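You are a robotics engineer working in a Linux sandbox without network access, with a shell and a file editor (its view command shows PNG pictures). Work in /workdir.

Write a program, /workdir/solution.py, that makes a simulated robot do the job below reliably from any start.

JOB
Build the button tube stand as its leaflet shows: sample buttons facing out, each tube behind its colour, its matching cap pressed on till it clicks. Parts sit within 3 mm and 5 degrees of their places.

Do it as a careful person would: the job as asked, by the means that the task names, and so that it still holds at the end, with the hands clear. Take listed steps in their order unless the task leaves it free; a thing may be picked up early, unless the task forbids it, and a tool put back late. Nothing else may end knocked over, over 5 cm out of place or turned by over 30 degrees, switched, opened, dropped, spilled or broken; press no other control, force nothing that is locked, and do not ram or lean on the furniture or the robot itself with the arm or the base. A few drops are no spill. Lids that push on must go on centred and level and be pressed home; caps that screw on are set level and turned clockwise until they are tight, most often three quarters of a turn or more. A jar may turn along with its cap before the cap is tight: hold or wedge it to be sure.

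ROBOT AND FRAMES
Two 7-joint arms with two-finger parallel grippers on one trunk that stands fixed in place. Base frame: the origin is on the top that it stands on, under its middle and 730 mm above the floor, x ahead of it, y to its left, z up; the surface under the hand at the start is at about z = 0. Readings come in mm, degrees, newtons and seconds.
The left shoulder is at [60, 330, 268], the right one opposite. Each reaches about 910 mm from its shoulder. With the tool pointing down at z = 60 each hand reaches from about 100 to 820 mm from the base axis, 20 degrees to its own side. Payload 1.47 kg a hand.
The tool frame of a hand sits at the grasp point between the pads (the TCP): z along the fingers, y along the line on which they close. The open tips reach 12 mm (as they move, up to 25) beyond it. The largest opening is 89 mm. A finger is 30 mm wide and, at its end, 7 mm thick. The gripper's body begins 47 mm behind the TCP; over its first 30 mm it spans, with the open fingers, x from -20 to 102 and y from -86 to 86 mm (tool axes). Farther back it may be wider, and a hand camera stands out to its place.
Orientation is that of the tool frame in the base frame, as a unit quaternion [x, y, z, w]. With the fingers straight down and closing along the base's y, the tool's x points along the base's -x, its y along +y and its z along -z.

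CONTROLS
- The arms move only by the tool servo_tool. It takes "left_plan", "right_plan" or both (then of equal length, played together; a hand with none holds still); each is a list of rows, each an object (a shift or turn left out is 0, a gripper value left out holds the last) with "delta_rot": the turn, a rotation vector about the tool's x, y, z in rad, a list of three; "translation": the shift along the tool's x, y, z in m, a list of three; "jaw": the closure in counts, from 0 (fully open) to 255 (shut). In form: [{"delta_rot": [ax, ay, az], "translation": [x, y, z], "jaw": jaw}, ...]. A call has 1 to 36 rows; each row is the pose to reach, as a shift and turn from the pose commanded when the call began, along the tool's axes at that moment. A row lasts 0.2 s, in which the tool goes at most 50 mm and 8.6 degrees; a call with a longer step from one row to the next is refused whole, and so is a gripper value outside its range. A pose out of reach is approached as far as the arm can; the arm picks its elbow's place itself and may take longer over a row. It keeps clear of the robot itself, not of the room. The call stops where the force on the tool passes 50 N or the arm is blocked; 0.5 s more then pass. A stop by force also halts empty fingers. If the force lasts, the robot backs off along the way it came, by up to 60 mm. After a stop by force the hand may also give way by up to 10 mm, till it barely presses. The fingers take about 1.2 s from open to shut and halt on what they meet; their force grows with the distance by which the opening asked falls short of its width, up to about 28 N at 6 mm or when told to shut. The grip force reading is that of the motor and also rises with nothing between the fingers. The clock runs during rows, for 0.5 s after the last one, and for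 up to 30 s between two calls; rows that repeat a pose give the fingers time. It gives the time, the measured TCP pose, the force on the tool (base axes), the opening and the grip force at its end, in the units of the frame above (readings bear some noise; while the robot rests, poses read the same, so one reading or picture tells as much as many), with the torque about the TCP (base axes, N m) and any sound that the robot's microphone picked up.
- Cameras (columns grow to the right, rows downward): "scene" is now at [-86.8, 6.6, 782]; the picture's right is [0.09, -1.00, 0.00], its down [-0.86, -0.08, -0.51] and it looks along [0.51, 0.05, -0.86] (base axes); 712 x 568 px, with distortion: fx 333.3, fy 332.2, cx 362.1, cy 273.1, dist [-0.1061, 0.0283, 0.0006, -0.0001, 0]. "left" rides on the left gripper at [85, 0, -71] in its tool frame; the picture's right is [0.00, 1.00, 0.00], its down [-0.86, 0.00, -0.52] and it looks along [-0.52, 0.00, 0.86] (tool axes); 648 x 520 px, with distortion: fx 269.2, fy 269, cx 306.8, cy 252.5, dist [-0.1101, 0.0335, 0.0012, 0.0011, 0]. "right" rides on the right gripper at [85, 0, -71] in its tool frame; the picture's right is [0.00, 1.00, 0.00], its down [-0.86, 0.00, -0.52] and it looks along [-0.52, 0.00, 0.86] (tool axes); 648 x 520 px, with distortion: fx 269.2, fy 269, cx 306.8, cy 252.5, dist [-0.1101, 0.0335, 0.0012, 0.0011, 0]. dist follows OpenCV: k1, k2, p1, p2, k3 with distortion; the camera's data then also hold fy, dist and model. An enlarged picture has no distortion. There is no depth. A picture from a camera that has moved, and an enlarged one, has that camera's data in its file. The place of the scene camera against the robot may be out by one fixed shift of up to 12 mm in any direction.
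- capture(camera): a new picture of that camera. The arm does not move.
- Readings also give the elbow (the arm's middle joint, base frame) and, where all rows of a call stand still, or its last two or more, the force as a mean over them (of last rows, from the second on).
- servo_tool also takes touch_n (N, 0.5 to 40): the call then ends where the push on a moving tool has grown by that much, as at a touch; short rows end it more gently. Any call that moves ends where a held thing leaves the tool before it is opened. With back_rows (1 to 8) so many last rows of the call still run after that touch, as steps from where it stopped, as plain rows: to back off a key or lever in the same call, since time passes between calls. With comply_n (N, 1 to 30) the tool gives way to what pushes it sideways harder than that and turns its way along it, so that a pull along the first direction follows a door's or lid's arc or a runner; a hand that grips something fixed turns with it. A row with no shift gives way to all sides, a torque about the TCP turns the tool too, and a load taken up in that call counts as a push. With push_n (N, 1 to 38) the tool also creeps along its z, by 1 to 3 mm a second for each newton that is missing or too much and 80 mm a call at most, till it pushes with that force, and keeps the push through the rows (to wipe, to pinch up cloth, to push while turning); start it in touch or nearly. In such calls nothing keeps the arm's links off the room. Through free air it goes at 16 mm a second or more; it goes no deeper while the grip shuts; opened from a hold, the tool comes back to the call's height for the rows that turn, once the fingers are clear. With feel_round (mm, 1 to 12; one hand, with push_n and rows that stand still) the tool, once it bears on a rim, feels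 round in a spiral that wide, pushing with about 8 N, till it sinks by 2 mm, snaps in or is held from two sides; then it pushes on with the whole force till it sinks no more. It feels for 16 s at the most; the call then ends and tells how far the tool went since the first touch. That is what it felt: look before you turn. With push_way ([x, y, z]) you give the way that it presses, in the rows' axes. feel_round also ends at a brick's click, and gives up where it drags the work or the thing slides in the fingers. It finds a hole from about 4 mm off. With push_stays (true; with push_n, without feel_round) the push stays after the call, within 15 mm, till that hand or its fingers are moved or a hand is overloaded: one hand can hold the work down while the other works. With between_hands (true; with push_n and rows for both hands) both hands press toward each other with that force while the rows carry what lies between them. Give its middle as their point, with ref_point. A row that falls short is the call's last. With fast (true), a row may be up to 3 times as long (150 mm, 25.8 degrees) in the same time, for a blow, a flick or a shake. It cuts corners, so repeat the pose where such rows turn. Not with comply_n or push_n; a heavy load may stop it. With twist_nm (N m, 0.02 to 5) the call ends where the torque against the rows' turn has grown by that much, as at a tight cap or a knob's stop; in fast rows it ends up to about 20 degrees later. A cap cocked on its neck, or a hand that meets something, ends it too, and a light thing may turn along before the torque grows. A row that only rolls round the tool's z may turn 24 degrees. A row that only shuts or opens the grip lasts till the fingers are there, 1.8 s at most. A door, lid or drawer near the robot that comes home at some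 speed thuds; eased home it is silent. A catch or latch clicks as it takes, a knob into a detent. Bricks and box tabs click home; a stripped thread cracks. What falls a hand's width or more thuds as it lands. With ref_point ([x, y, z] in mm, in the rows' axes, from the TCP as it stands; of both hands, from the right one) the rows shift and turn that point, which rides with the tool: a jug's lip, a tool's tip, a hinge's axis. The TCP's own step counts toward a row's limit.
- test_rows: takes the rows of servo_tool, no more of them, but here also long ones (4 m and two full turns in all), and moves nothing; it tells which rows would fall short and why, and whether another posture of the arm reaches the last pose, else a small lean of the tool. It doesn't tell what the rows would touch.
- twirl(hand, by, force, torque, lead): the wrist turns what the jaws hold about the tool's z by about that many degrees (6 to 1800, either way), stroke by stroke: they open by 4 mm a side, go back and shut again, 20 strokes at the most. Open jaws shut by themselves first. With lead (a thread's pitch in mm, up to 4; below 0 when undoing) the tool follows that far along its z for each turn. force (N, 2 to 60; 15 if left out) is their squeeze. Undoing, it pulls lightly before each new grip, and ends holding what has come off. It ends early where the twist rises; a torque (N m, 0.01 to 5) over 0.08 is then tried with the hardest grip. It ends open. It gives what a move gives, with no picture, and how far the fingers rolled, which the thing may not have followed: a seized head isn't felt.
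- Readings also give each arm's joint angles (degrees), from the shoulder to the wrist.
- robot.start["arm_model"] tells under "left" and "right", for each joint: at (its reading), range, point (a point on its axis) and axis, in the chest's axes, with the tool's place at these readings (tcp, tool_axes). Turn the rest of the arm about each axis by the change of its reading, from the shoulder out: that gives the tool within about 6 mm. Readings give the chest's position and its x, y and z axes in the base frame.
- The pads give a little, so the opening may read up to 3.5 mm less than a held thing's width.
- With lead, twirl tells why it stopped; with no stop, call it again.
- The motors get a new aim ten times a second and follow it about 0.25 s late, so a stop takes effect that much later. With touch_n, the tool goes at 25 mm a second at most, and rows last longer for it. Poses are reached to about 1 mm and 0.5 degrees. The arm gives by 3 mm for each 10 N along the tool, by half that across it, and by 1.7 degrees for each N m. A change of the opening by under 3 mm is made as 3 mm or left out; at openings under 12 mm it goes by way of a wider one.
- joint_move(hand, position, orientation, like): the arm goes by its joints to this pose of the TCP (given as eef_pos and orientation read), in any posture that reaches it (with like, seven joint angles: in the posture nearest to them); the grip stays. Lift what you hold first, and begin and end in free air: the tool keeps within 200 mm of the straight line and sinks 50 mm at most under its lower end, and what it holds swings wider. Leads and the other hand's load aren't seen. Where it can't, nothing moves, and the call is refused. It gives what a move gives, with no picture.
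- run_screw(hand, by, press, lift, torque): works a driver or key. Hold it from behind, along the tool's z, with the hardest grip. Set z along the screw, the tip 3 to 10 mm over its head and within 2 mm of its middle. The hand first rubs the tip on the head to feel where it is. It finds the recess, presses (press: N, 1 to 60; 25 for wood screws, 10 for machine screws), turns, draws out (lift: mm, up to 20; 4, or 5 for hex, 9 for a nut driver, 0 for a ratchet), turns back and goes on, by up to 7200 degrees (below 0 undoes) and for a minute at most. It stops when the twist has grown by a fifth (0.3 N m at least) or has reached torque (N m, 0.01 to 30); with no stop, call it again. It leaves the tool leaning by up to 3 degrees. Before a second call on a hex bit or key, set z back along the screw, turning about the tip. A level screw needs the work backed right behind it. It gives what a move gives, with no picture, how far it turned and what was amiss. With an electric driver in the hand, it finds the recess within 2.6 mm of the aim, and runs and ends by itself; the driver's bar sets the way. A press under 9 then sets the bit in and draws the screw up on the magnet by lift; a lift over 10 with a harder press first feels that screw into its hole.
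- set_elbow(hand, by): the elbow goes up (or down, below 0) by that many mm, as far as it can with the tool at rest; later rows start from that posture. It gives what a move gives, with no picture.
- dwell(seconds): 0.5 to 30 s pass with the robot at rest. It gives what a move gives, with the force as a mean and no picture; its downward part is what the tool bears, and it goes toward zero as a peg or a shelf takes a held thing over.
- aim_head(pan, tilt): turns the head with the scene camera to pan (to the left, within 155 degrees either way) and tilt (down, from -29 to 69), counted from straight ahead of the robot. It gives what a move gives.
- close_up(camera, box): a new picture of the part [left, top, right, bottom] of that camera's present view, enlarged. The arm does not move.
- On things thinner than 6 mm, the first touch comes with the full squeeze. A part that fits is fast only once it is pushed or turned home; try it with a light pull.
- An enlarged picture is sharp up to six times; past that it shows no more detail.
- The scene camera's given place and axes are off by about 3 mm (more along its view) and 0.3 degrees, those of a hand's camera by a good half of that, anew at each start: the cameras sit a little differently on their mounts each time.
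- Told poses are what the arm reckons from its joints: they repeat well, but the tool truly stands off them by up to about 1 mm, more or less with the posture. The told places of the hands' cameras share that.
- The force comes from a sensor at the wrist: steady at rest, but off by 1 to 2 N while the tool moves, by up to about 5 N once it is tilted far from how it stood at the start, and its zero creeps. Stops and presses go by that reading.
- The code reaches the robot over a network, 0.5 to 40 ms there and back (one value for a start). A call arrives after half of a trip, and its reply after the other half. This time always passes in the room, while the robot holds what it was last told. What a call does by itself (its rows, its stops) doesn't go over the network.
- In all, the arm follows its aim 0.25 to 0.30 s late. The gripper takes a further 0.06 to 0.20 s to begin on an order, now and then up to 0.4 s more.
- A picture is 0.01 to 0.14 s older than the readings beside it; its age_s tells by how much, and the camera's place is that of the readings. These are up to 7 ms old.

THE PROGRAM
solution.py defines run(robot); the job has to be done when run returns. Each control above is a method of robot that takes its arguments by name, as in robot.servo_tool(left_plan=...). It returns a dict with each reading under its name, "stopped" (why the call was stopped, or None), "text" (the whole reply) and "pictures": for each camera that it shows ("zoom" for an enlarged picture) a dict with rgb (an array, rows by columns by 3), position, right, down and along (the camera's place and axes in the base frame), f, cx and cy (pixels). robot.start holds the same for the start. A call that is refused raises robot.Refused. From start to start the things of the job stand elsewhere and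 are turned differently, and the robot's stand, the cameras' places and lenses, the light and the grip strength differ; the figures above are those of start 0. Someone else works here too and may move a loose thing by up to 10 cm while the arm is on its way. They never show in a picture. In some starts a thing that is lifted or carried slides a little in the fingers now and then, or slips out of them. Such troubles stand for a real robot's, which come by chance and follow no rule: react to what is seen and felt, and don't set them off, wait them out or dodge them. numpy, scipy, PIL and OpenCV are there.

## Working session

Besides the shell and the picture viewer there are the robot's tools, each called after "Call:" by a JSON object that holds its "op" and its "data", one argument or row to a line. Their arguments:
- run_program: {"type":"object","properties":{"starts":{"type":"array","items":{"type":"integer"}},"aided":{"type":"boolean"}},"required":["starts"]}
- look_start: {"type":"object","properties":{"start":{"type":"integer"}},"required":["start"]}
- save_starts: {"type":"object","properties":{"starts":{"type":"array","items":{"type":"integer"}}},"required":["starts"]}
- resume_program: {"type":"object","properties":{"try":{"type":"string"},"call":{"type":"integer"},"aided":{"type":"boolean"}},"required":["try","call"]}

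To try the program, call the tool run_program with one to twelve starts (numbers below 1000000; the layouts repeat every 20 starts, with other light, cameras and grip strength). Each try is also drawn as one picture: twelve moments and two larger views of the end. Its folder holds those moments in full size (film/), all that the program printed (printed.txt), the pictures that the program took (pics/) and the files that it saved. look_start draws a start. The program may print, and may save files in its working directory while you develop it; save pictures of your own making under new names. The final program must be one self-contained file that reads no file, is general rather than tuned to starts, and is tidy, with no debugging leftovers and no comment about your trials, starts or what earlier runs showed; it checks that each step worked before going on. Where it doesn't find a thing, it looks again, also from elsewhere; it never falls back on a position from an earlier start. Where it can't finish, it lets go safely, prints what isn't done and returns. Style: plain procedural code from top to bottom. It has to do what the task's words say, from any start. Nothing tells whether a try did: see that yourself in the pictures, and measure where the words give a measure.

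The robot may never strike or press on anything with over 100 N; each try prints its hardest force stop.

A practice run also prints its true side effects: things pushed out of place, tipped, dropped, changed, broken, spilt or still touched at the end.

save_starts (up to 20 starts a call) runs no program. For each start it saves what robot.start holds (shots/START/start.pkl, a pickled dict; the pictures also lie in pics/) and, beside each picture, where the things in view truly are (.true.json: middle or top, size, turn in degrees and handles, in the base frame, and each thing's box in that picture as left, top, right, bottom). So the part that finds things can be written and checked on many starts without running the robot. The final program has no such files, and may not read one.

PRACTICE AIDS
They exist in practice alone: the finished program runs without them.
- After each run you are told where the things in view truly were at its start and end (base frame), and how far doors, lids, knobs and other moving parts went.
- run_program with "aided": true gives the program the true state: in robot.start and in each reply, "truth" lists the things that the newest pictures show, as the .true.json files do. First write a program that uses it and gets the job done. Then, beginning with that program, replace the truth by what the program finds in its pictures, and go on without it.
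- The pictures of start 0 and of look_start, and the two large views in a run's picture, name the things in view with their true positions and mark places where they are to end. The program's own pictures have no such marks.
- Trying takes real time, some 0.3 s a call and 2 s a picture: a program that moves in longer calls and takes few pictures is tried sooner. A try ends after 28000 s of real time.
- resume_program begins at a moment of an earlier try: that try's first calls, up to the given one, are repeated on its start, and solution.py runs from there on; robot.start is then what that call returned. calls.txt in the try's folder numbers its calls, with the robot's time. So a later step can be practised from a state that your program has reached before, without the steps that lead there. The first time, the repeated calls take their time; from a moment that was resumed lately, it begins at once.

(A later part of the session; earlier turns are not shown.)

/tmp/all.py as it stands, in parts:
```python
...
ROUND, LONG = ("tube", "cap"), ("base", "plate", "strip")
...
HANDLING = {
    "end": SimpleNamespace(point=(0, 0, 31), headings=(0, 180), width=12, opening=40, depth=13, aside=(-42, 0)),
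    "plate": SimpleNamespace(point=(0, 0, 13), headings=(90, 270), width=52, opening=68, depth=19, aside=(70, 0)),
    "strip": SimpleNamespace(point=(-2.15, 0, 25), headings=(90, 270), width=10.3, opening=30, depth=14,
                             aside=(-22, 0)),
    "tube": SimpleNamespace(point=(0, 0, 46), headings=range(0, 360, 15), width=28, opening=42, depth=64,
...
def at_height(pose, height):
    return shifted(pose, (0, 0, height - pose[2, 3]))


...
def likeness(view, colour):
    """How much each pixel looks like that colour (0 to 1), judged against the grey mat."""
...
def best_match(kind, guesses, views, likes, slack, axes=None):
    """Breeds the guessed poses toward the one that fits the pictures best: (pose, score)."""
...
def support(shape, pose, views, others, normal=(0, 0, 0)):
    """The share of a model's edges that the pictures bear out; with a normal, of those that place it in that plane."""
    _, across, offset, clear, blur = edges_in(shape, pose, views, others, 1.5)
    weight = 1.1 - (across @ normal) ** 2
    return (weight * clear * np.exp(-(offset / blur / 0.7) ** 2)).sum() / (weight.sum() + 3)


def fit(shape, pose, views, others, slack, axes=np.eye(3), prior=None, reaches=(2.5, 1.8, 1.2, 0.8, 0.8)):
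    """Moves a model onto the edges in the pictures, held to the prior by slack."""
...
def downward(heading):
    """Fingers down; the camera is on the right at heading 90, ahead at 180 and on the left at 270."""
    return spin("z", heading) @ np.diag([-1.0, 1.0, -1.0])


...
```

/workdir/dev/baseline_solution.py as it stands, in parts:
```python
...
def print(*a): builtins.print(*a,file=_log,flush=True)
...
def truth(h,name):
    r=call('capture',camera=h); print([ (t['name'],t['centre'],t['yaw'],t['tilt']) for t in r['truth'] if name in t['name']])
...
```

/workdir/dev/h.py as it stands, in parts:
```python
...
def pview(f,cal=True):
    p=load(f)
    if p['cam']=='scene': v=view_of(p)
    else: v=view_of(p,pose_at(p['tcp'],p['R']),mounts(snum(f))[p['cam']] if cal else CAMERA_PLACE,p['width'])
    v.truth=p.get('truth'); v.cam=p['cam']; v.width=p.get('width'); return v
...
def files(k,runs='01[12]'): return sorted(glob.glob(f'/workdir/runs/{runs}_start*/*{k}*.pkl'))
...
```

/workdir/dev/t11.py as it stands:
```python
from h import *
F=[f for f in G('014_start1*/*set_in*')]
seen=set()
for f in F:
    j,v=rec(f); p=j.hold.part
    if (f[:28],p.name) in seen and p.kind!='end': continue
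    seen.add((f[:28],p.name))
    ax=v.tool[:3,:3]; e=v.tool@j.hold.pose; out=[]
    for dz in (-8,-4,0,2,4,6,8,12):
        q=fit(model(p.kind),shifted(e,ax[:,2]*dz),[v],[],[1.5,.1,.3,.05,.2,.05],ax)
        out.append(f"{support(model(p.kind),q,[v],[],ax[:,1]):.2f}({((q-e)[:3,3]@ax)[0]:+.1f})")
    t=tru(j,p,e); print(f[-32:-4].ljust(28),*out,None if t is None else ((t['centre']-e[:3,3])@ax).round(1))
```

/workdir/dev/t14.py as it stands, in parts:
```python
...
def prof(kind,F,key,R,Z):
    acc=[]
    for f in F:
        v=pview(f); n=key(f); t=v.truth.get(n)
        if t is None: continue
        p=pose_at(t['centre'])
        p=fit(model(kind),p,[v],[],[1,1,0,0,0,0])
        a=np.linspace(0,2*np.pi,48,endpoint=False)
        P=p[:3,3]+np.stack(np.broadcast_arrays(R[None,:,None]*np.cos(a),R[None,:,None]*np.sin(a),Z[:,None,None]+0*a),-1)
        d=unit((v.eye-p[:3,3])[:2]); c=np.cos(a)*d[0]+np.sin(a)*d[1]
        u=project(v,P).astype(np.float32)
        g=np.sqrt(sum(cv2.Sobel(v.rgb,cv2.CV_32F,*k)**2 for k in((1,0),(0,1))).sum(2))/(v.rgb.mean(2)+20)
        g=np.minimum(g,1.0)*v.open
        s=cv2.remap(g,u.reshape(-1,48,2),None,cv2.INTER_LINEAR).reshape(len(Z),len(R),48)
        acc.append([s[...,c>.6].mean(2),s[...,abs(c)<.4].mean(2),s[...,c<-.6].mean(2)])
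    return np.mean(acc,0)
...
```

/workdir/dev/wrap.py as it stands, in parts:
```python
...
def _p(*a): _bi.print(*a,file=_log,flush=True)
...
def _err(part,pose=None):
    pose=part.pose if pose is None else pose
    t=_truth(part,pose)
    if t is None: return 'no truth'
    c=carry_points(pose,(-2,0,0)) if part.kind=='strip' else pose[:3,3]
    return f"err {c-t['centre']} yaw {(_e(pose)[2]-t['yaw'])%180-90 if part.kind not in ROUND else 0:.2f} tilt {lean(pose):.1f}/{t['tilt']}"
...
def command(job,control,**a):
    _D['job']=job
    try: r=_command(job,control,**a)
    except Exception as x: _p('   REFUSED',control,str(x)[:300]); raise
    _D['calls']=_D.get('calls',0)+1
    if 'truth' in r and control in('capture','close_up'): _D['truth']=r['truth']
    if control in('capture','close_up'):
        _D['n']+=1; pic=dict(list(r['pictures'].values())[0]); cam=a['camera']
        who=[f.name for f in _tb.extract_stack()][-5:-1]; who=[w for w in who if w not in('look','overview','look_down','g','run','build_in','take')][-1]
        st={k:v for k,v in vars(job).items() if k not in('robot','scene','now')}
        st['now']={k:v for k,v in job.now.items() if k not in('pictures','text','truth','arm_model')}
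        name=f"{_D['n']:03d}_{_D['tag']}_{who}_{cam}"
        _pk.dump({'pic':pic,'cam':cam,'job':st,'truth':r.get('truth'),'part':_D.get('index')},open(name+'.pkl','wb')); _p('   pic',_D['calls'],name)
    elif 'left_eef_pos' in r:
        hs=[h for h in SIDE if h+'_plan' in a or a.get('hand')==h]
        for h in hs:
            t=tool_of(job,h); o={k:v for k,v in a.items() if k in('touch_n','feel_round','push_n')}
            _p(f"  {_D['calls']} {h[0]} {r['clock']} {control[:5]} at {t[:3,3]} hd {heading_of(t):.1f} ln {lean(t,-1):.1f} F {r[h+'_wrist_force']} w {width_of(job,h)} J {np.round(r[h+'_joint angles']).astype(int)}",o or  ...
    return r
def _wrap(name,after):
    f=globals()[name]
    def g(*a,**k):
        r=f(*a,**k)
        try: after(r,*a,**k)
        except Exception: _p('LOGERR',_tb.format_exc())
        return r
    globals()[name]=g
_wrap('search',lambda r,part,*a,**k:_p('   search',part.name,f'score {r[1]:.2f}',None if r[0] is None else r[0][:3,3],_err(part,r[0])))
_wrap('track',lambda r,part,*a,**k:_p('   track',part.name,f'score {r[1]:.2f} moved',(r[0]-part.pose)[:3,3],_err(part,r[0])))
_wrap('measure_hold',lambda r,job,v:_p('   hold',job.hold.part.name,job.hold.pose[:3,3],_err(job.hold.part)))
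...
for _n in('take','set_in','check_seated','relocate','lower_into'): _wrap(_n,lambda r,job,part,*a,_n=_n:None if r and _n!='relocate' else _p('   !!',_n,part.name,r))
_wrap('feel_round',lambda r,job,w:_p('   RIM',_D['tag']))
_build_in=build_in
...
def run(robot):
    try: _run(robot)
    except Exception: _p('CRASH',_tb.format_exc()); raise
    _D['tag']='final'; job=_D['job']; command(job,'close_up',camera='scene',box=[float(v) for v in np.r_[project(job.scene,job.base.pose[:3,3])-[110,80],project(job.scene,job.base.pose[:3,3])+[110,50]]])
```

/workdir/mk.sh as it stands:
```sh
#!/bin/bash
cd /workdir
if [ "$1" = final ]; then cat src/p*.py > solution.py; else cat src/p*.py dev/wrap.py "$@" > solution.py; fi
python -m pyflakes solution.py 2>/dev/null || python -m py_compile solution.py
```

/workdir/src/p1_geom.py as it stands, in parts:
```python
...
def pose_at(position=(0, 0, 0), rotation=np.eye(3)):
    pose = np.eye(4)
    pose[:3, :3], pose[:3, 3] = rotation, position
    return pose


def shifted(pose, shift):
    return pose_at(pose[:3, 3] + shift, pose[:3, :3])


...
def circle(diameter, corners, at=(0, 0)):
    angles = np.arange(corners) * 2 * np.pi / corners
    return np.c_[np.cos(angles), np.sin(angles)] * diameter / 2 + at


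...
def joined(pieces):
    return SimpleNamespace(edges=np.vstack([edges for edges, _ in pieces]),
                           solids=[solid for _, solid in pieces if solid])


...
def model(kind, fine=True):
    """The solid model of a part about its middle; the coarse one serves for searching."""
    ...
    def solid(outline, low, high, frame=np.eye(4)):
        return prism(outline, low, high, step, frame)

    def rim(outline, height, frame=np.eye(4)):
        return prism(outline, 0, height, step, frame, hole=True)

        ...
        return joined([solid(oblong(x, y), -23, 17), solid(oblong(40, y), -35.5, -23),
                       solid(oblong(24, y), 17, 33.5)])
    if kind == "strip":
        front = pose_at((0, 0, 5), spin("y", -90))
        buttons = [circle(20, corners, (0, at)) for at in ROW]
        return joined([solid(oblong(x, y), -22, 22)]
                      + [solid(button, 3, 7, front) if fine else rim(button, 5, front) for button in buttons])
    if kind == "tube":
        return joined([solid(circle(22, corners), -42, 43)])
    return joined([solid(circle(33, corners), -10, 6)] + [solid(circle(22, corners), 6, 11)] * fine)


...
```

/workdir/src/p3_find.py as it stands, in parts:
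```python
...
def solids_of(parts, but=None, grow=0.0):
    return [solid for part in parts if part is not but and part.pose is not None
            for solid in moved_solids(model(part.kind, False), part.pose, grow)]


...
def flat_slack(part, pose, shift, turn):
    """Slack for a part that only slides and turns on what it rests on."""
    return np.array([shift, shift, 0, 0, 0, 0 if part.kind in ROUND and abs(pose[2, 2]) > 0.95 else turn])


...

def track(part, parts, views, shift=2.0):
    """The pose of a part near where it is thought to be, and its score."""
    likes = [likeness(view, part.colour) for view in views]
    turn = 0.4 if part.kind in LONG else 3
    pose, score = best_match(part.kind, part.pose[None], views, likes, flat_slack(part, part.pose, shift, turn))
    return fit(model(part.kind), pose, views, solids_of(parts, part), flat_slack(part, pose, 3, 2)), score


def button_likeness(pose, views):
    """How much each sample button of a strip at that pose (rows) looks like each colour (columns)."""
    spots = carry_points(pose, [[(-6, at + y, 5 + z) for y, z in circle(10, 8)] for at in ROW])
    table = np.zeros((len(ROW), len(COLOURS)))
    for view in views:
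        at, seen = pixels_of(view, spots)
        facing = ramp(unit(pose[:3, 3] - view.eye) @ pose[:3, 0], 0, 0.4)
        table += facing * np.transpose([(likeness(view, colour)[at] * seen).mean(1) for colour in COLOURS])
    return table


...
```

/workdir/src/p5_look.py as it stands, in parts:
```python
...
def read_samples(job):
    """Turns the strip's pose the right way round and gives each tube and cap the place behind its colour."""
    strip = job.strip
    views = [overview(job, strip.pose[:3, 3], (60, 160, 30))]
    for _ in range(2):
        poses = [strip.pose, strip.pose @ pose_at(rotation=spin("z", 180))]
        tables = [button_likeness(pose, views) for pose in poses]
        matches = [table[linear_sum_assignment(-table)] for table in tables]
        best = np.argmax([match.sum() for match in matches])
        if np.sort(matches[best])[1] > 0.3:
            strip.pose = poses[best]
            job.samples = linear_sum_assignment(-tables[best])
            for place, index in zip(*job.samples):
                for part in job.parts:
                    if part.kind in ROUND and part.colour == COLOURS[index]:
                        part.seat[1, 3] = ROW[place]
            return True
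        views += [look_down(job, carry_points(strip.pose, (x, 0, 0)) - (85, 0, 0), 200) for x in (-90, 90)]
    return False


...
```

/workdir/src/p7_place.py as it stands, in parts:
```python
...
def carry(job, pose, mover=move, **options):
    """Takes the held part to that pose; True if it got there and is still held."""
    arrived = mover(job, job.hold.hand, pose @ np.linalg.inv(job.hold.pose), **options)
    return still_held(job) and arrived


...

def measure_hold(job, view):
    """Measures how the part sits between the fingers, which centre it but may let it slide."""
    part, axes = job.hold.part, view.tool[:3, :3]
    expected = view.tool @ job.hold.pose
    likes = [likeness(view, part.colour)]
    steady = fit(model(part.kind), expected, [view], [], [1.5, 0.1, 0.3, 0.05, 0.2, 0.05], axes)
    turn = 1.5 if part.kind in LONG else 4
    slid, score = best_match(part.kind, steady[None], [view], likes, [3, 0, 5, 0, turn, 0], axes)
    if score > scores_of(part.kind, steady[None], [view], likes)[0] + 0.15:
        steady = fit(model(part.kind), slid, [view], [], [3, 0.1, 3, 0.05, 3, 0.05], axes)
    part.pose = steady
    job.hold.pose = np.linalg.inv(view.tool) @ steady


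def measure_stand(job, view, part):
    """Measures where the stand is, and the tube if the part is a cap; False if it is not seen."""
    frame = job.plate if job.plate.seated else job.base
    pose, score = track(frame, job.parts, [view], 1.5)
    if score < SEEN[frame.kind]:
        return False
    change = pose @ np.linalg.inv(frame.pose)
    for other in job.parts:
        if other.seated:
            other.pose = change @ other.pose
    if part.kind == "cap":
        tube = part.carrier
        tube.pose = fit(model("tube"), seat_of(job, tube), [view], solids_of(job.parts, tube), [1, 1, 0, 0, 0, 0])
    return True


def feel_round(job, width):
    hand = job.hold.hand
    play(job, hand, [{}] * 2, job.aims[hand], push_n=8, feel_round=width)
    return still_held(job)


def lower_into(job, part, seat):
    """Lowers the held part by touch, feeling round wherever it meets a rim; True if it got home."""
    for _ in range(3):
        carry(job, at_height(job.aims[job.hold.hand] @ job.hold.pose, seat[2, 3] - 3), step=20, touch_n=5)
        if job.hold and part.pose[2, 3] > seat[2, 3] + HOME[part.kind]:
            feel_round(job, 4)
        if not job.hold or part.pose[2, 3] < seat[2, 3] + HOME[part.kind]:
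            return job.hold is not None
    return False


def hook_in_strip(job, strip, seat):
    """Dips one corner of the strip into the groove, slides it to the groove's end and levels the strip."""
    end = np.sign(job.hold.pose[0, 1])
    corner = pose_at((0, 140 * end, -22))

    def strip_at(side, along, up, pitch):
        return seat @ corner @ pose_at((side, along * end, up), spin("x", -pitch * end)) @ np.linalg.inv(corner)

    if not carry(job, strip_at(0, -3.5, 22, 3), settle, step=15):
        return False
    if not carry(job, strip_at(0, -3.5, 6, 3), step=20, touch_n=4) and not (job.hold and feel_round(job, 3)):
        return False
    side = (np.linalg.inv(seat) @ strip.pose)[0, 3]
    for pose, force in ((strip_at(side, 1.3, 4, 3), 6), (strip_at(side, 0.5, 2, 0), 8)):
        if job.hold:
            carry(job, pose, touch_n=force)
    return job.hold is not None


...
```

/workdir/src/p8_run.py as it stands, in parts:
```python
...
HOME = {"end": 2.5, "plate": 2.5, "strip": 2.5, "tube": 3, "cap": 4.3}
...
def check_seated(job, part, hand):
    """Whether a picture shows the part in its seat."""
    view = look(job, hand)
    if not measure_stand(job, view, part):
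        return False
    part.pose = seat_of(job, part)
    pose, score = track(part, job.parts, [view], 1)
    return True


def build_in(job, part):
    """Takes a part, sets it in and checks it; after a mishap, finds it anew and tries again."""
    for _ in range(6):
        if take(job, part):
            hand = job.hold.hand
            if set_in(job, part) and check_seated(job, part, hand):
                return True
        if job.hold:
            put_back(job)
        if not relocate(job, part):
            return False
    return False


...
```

View /workdir/v.png

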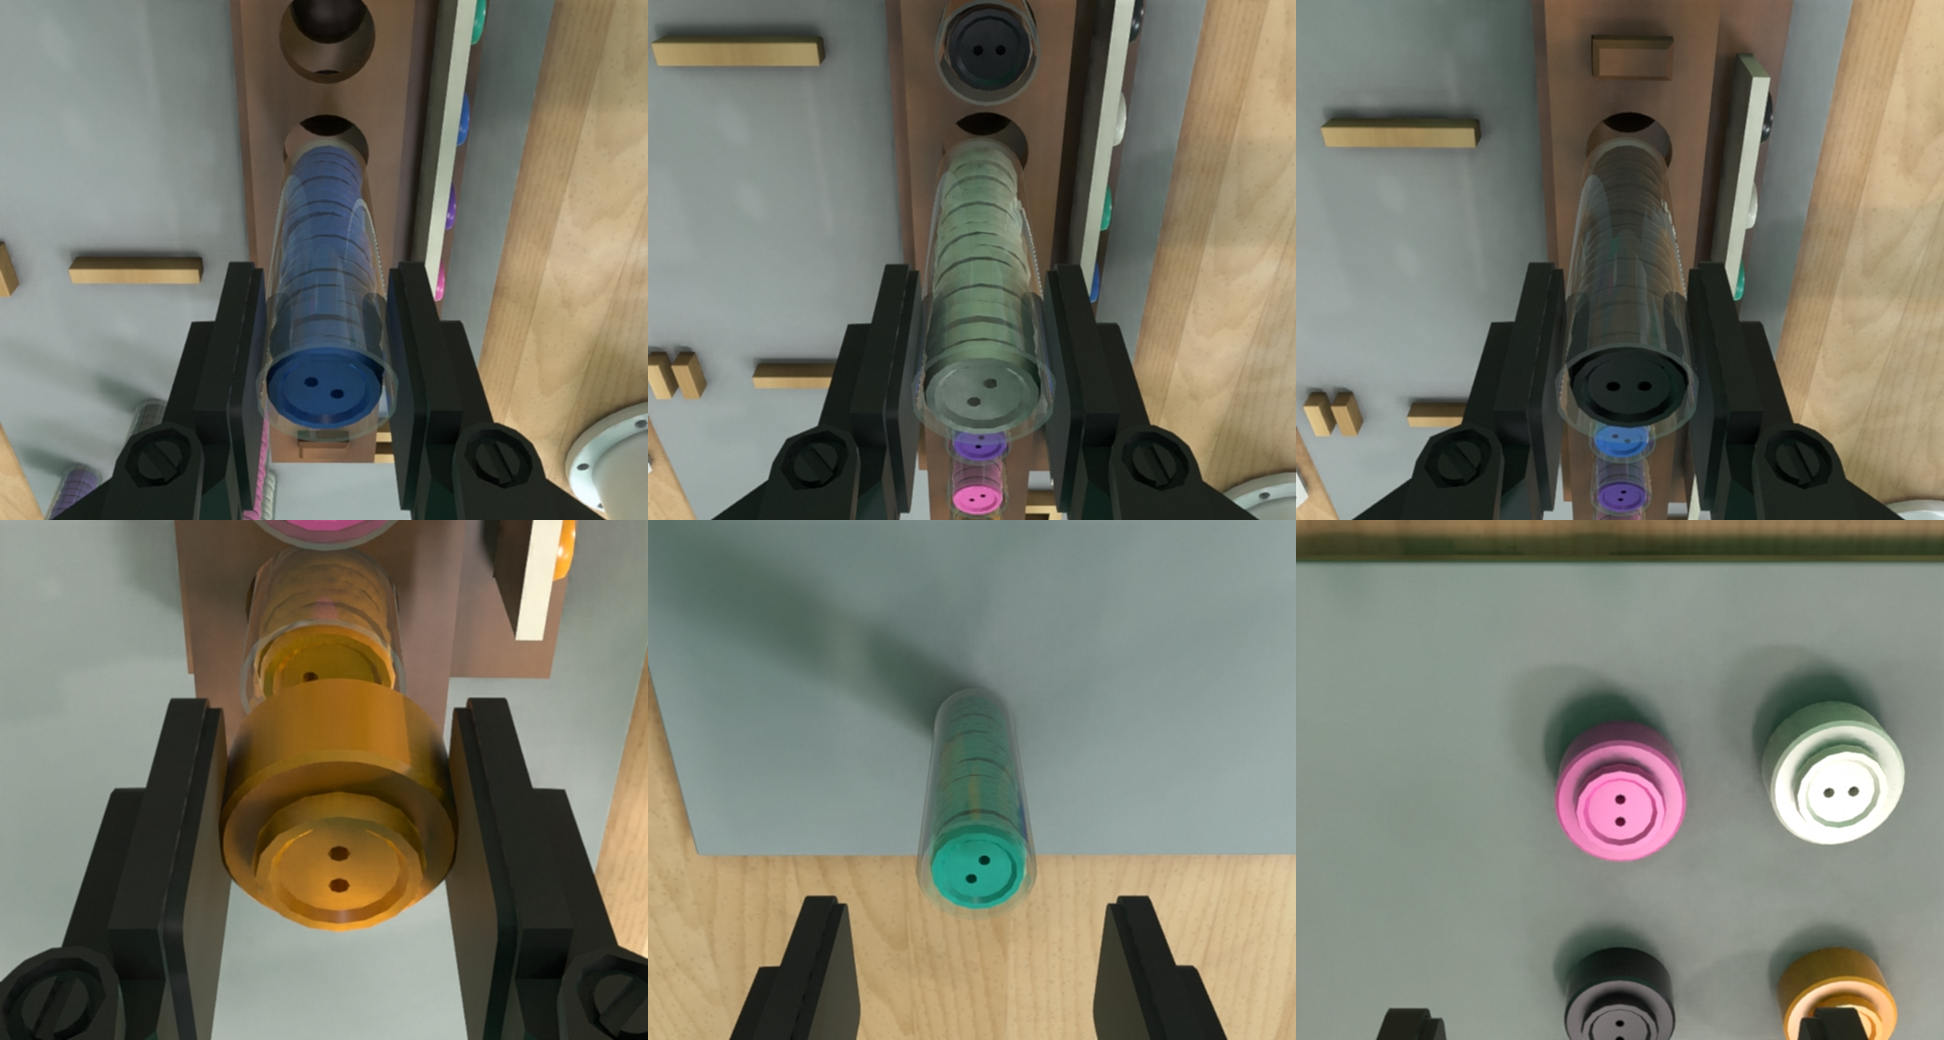

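```bash
cd /workdir/dev && sed -i 's/u.reshape(-1,48,2)/u.reshape(len(Z),-1,2)/' t14.py && python t14.py && echo ok
```

```text
ok
```

View /workdir/v.png

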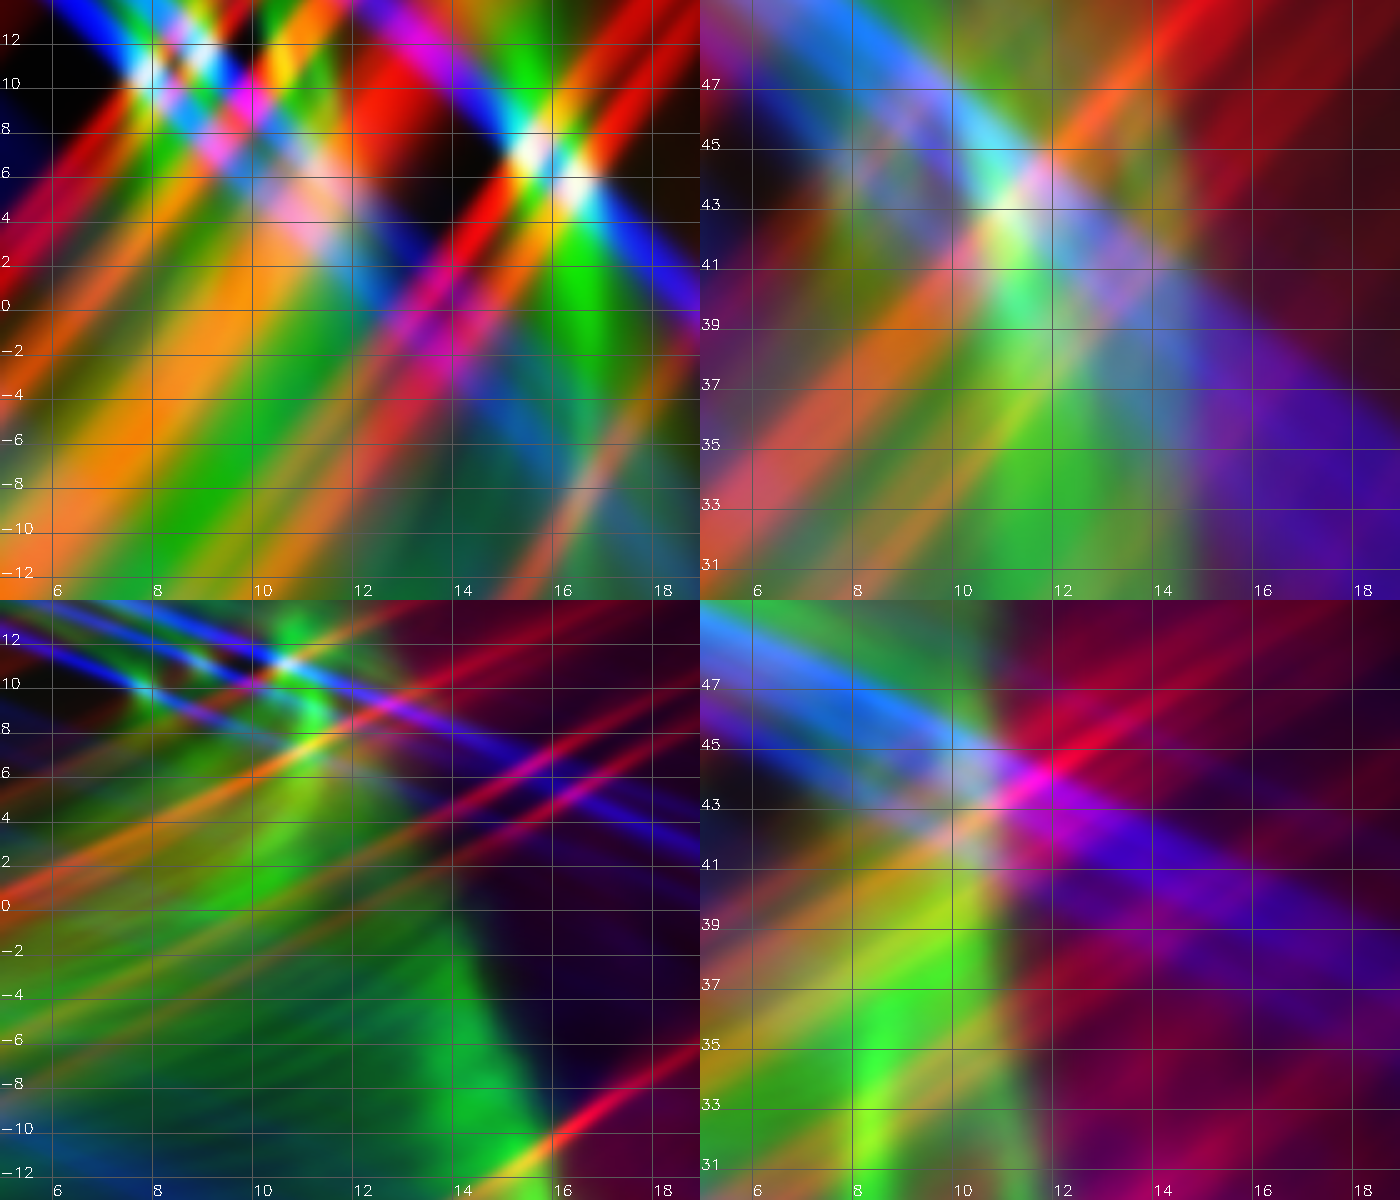

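```bash
cd /workdir && python - <<'E'
s=open('src/p1_geom.py').read()
s=s.replace("solid(circle(22, corners), -42, 43)","solid(circle(22.6, corners), -41, 44)")
s=s.replace("""    return joined([solid(circle(33, corners), -10, 6)] + [solid(circle(22, corners), 6, 11)] * fine)""",
"""    top = [rim(circle(31, corners), 7), solid(circle(21.4, corners), 7, 11)]
    return joined([solid(circle(33, corners), -9.4, 5.5)] + top * fine)""")
open('src/p1_geom.py','w').write(s)
E
cd dev && cat > t15.py <<'E'
from h import *
for kind,F,zz in (('tube',files('tube_over','012')[::4],46),('cap',files('cap_over','01[12]')[::4],16.5)):
  for f in F:
    v=pview(f); n=os.path.basename(f).split('_')[1]+(' tube cap' if kind=='cap' else ' button tube'); t=v.truth[n]
    ax=v.tool[:3,:3]; e=v.tool@np.linalg.inv(pose_at((0,0,zz),downward(90))); out=[]
    for dz in (-8,-4,-2,0,2,4,6,8,12):
        q=fit(model(kind),shifted(e,ax[:,2]*dz),[v],[],[1.5,.1,.3,.05,.2,.05],ax)
        out.append(f"{support(model(kind),q,[v],[],ax[:,1]):.2f}"+(f"({((q-e)[:3,3]@ax)[0]:+.1f})" if dz==0 else ''))
    print(f[-30:-4].ljust(28),*out,((t['centre']-e[:3,3])@ax).round(1))
E
python t15.py; python t11.py
```

```text
start11/014_blue_tube_over   0.27 0.36 0.21 0.59(+1.1) 0.51 0.54 0.45 0.37 0.35 [-0.   0.5  0.4]
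tart11/022_black_tube_over   0.33 0.31 0.41 0.49(+0.8) 0.49 0.38 0.37 0.25 0.26 [-0.  -0.3 -0.4]
art12/016_purple_tube_over   0.31 0.43 0.51 0.62(-0.4) 0.42 0.24 0.50 0.47 0.31 [-0.6  0.3  0.2]
tart12/024_white_tube_over   0.35 0.32 0.39 0.36(-0.2) 0.48 0.56 0.38 0.45 0.23 [-0.2  0.1  0.4]
start14/018_pink_tube_over   0.23 0.31 0.36 0.43(+0.2) 0.35 0.38 0.22 0.29 0.30 [-0.6  0.4  0.7]
start14/026_teal_tube_over   0.33 0.35 0.30 0.34(-0.1) 0.32 0.44 0.28 0.43 0.24 [-0.  -0.4  0.4]
art15/020_orange_tube_over   0.29 0.36 0.33 0.47(+0.6) 0.37 0.40 0.40 0.44 0.31 [-0.4  0.2  0.4]
_start2/014_blue_tube_over   0.32 0.49 0.42 0.49(+0.7) 0.44 0.46 0.47 0.42 0.27 [0.  0.6 0.5]
start2/028_black_tube_over   0.36 0.33 0.32 0.54(+1.5) 0.45 0.36 0.38 0.31 0.35 [0.9 0.1 0.4]
tart3/016_purple_tube_over   0.20 0.25 0.39 0.43(+0.3) 0.38 0.36 0.40 0.42 0.28 [ 0.1 -0.5 -0.1]
start3/024_white_tube_over   0.30 0.32 0.35 0.39(-0.3) 0.41 0.42 0.33 0.32 0.28 [0.1 0.3 0.4]
_start4/018_pink_tube_over   0.20 0.28 0.34 0.47(+0.4) 0.46 0.50 0.31 0.37 0.28 [0.4 0.9 0.7]
_start4/026_teal_tube_over   0.30 0.29 0.30 0.53(+0.4) 0.42 0.50 0.37 0.43 0.24 [-0.8 -0.   0.2]
tart5/023_orange_tube_over   0.27 0.39 0.35 0.40(+0.9) 0.30 0.53 0.41 0.41 0.31 [ 1.3  0.  -0.3]
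_start7/014_blue_tube_over   0.30 0.44 0.55 0.54(+0.2) 0.41 0.39 0.44 0.43 0.28 [ 0.3  0.1 -0.8]
start7/022_black_tube_over   0.28 0.34 0.61 0.38(-0.7) 0.39 0.26 0.35 0.31 0.30 [-0.9  0.2 -1.2]
tart8/019_purple_tube_over   0.34 0.30 0.32 0.44(+1.5) 0.41 0.55 0.40 0.49 0.32 [ 1.9 -0.2  0.1]
start8/027_white_tube_over   0.38 0.43 0.36 0.40(+0.4) 0.51 0.43 0.41 0.45 0.30 [-0.5 -0.6  0. ]
_start9/018_pink_tube_over   0.23 0.30 0.44 0.45(+0.3) 0.35 0.44 0.33 0.32 0.30 [0.1 0.3 0. ]
_start9/026_teal_tube_over   0.29 0.35 0.40 0.40(-0.3) 0.45 0.41 0.26 0.29 0.34 [ 1.   0.3 -0.2]
1_start1/028_blue_cap_over   0.17 0.15 0.57 0.58(+0.1) 0.52 0.27 0.26 0.13 0.12 [-0.3 -0.5  0. ]
tart10/032_purple_cap_over   0.20 0.27 0.61 0.64(-0.6) 0.17 0.27 0.22 0.14 0.20 [-0.2 -0.7 -0.8]
start10/040_white_cap_over   0.18 0.19 0.65 0.51(+0.0) 0.44 0.28 0.27 0.14 0.11 [284.6 -49.2 118.9]
1_start6/035_pink_cap_over   0.14 0.19 0.22 0.68(+1.1) 0.55 0.50 0.26 0.17 0.12 [ 1.   0.7 -0.1]
1_start6/043_teal_cap_over   0.18 0.21 0.58 0.65(+0.7) 0.56 0.32 0.25 0.21 0.13 [ 0.5  0.1 -0.1]
tart11/034_orange_cap_over   0.13 0.14 0.51 0.66(+0.9) 0.54 0.45 0.25 0.18 0.12 [-0.1  0.2 -0. ]
_start12/032_pink_cap_over   0.15 0.25 0.55 0.64(+0.1) 0.54 0.27 0.16 0.18 0.19 [-0.2 -0.2 -0.2]
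tart14/030_purple_cap_over   0.15 0.17 0.58 0.59(+0.3) 0.55 0.29 0.24 0.15 0.17 [-0.7  0.7  0. ]
_start15/028_blue_cap_over   0.19 0.23 0.62 0.64(+0.2) 0.54 0.34 0.17 0.19 0.17 [0.1 0.2 0.2]
_start15/036_teal_cap_over   0.22 0.24 0.56 0.62(+0.8) 0.53 0.34 0.28 0.21 0.20 [ 0.6 -0.1 -0.1]
start2/040_orange_cap_over   0.14 0.16 0.55 0.61(+0.1) 0.52 0.24 0.19 0.16 0.15 [-0.3 -0.3 -0.5]
2_start3/032_pink_cap_over   0.13 0.21 0.54 0.63(+0.1) 0.54 0.26 0.20 0.14 0.16 [-0.  -0.5 -0.2]
start4/032_purple_cap_over   0.19 0.20 0.62 0.64(-0.6) 0.52 0.30 0.21 0.15 0.22 [-0.5 -0.8  0.1]
2_start5/031_blue_cap_over   0.13 0.24 0.64 0.52(+0.8) 0.46 0.31 0.26 0.16 0.13 [ 1.3  0.3 -0.9]
2_start5/039_teal_cap_over   0.16 0.23 0.53 0.62(+0.8) 0.50 0.30 0.32 0.16 0.14 [-0.1  0.6  0.6]
start7/034_orange_cap_over   0.19 0.28 0.49 0.61(-1.0) 0.22 0.21 0.23 0.14 0.23 [-1.9 -0.7  0.3]
2_start8/035_pink_cap_over   0.15 0.16 0.46 0.63(+0.2) 0.54 0.28 0.23 0.12 0.17 [-0.8 -0.4 -0.6]
start9/030_purple_cap_over   0.19 0.16 0.62 0.57(+0.3) 0.45 0.28 0.23 0.13 0.15 [ 0.9 -0.2 -0.8]
6/007_end_piece_set_in_right 0.25(-0.2) 0.33(+0.5) 0.80(-0.3) 0.62(-1.3) 0.32(-0.2) 0.23(-0.3) 0.19(-0.2) 0.36(-0.0) [ 0.2 -0.5  0. ]
6/010_end_piece_set_in_right 0.20(-0.3) 0.45(+1.2) 0.82(-0.5) 0.41(-1.4) 0.29(-0.3) 0.23(+0.1) 0.28(-0.0) 0.18(+0.5) [ 0.2 -0.  -0.3]
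013_holed_plate_set_in_right 0.22(-1.0) 0.20(+0.8) 0.84(-0.0) 0.37(-0.9) 0.28(-1.1) 0.28(+0.7) 0.28(+0.9) 0.20(-0.7) [ 0.1 -0.  -0.6]
16_sample_strip_set_in_right 0.47(+0.3) 0.53(+0.2) 0.44(-0.2) 0.41(-0.6) 0.48(+0.2) 0.40(+0.1) 0.36(-0.1) 0.41(+0.1) [-0.6  2.4 -0.6]
16/019_blue_tube_set_in_left 0.30(+0.3) 0.39(+0.7) 0.63(+0.7) 0.56(+0.3) 0.57(+0.2) 0.40(+0.3) 0.55(+0.1) 0.46(+0.2) [ 1.2  0.3 -0.2]
/022_purple_tube_set_in_left 0.34(+0.4) 0.38(+0.4) 0.48(+0.3) 0.47(+0.3) 0.64(+0.2) 0.59(-0.4) 0.37(+0.2) 0.43(+0.1) [1.6 0.6 0.4]
16/026_pink_tube_set_in_left 0.45(-0.0) 0.25(+0.7) 0.54(+0.6) 0.50(+0.5) 0.65(+0.0) 0.53(-0.6) 0.52(+0.0) 0.53(+0.3) [ 1.1 -0.1  0.3]
/029_orange_tube_set_in_left 0.34(+0.1) 0.42(+0.4) 0.57(+0.5) 0.57(-0.3) 0.57(-0.0) 0.51(-0.7) 0.49(+0.4) 0.41(+0.2) [ 1.8 -0.   0.6]
/032_black_tube_set_in_right 0.34(-0.2) 0.41(+0.6) 0.63(+0.7) 0.63(-0.4) 0.54(-1.0) 0.36(-0.5) 0.38(+0.2) 0.39(+0.2) [-2.  -0.9  0.6]
/040_black_tube_set_in_right 0.42(-0.3) 0.39(+0.3) 0.54(+0.5) 0.46(-0.4) 0.60(+0.3) 0.47(-0.5) 0.39(-0.2) 0.43(-0.1) [-1.6 -0.3  1.2]
/053_black_tube_set_in_right 0.35(-0.2) 0.43(+0.0) 0.54(-0.1) 0.64(-0.4) 0.55(-0.5) 0.44(-0.6) 0.39(-0.2) 0.43(+0.1) [-1.1 -0.6  0. ]
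/060_black_tube_set_in_right 0.39(-0.2) 0.43(+0.5) 0.56(-0.1) 0.60(-0.6) 0.47(-0.9) 0.40(-0.0) 0.43(-0.2) 0.45(-0.1) [-1.2 -1.   0.2]
6/064_white_tube_set_in_left 0.41(+0.8) 0.38(+0.5) 0.55(+0.3) 0.47(+0.2) 0.50(+0.4) 0.45(-0.3) 0.43(+0.2) 0.43(-0.1) [ 2.4  0.6 -0.3]
16/067_teal_tube_set_in_left 0.35(-0.0) 0.29(+0.5) 0.53(+0.3) 0.56(+0.1) 0.52(-0.2) 0.40(-0.7) 0.49(+0.2) 0.51(-0.2) [2.1 0.2 0. ]
16/074_teal_tube_set_in_left 0.40(+0.1) 0.42(+0.1) 0.38(+0.2) 0.60(+0.2) 0.53(+0.1) 0.54(-0.2) 0.35(-0.3) 0.56(-0.1) [ 4.2 -0.4 -0.4]
16/078_blue_cap_set_in_right 0.35(+0.0) 0.41(+1.1) 0.80(+1.2) 0.75(-0.3) 0.64(-1.4) 0.52(-1.1) 0.34(-0.9) 0.22(+0.3) [-0.3 -0.5 -0.3]
/081_purple_cap_set_in_right 0.33(+0.2) 0.39(+1.2) 0.75(+0.1) 0.70(-1.4) 0.52(-0.7) 0.33(-1.2) 0.31(+0.2) 0.27(+0.4) [-1.8 -0.5 -0.1]
16/085_pink_cap_set_in_right 0.23(-0.4) 0.30(+1.4) 0.77(+0.5) 0.71(-0.9) 0.60(-2.1) 0.40(-1.8) 0.29(-0.3) 0.29(+1.0) [-0.6 -0.   0.1]
/089_orange_cap_set_in_right 0.28(-0.2) 0.30(+1.2) 0.78(+0.9) 0.69(-0.4) 0.63(-1.9) 0.48(-1.6) 0.31(-0.4) 0.21(+1.1) [-0.5  0.1 -0.3]
/090_orange_cap_set_in_right 0.30(-0.0) 0.30(+1.3) 0.78(+0.7) 0.70(-0.7) 0.59(-2.1) 0.46(-1.8) 0.29(-0.6) 0.21(+0.8) [-0.7 -0.6 -1. ]
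6/100_black_cap_set_in_right 0.53(-1.0) 0.58(-0.7) 0.46(-1.5) 0.39(+0.4) 0.34(+0.4) 0.40(+0.2) 0.43(+0.4) 0.42(+0.4) None
6/108_white_cap_set_in_right 0.40(-0.1) 0.36(+0.3) 0.76(+1.3) 0.65(-0.2) 0.60(-1.4) 0.50(-1.3) 0.27(-1.0) 0.21(-0.3) None
16/111_teal_cap_set_in_right 0.36(-0.7) 0.50(+0.5) 0.77(+0.3) 0.71(-1.0) 0.50(-0.6) 0.40(-1.3) 0.40(-0.6) 0.33(+1.0) [-1.2 -0.2 -0.4]
```

```bash
cd /workdir && python - <<'E'
s=open('src/p7_place.py').read()
a=s.index('def measure_hold'); b=s.index('def measure_stand')
s=s[:a]+'''def measure_hold(job, view):
    """Measures how the part sits between the fingers, which centre it but may let it slide down."""
    shape, axes = model(job.hold.part.kind), view.tool[:3, :3]
    ranked = []
    for aside, down in product((0, -3, 3), (0, 3, 6, 9, 12, 15)):
        start = shifted(view.tool @ job.hold.pose, axes @ (aside, 0, down))
        pose = fit(shape, start, [view], [], [1.2, 0.1, 1 if down else 0.3, 0.05, 0.2, 0.05], axes)
        ranked.append((support(shape, pose, [view], [], axes[:, 1]) - 0.3 * bool(down) - 0.2 * bool(aside), pose))
    job.hold.part.pose = max(ranked, key=lambda entry: entry[0])[1]
    job.hold.pose = np.linalg.inv(view.tool) @ job.hold.part.pose


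'''+s[b:]
a=s.index('def lower_into'); b=s.index('def hook_in_strip')
s=s[:a]+'''def lower_into(job, part, seat):
    """Lowers the held part by touch; on a rim it pushes harder, then feels round. True if its seat has it."""
    def height():
        return part.pose[2, 3] - seat[2, 3]

    for feels_left in (2, 1, 0):
        for force in (5, 12):
            if job.hold and height() > HOME[part.kind]:
                carry(job, at_height(job.aims[job.hold.hand] @ job.hold.pose, seat[2, 3] - 3), step=20, touch_n=force)
        before = height()
        if not (job.hold and feels_left and before > HOME[part.kind] and feel_round(job, 4) and height() < before - 2):
            break
    return job.hold is not None and height() < HANDLING[part.kind].depth - 4


'''+s[b:]
s=s.replace("""    for _ in range(3):
        if not bring""","""    for _ in range(2):
        if not bring""")
open('src/p7_place.py','w').write(s)
s=open('src/p3_find.py').read()
a=s.index('def track'); b=s.index('def button_likeness')
s=s[:a]+'''def track(part, parts, views, shift=2.0):
    """The pose of a part near where it is thought to be, and its score."""
    shape, others = model(part.kind), solids_of(parts, part)
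    likes = [likeness(view, part.colour) for view in views]
    turn = 0.4 if part.kind in LONG else 3
    match, score = best_match(part.kind, part.pose[None], views, likes, flat_slack(part, part.pose, shift, turn))
    poses = [fit(shape, start, views, others, flat_slack(part, start, 3, 2)) for start in (match, part.pose)]
    return max(poses, key=lambda pose: support(shape, pose, views, others)), score


'''+s[b:]
open('src/p3_find.py','w').write(s)
s=open('src/p8_run.py').read()
s=s.replace("""    pose, score = track(part, job.parts, [view], 1)
    return True""","""    return support(model(part.kind), part.pose, [view], solids_of(job.parts, part)) > 0.1""")
s=s.replace("for _ in range(6):","for _ in range(3):")
open('src/p8_run.py','w').write(s)
s=open('dev/wrap.py').read()
s=s.replace("""    _D['job']=job
""","""    _D['job']=job
    if job.now['clock']>_D.get('cap',800): raise SystemError('time cap')
""")
s=s.replace("""_wrap('track',lambda r,part,*a,**k:_p('   track',part.name,f'score {r[1]:.2f} moved'""","""_wrap('track',lambda r,part,parts,views,*a,**k:_p('   track',part.name,f'score {r[1]:.2f} sup {support(model(part.kind),r[0],views,solids_of(parts,part)):.2f} moved'""")
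s=s.replace("_wrap('feel_round'","_wrap('check_seated',lambda r,job,part,*a:_p('   check',part.name,r,_err(part)))\n_wrap('feel_round'")
s=s.replace("    except Exception: _p('CRASH',_tb.format_exc()); raise","    except Exception: _p('CRASH',_tb.format_exc()); _bi.print('CRASH',_tb.format_exc()[-300:]); return")
open('dev/wrap.py','w').write(s)
E
./mk.sh
```

```text
(no output)
```

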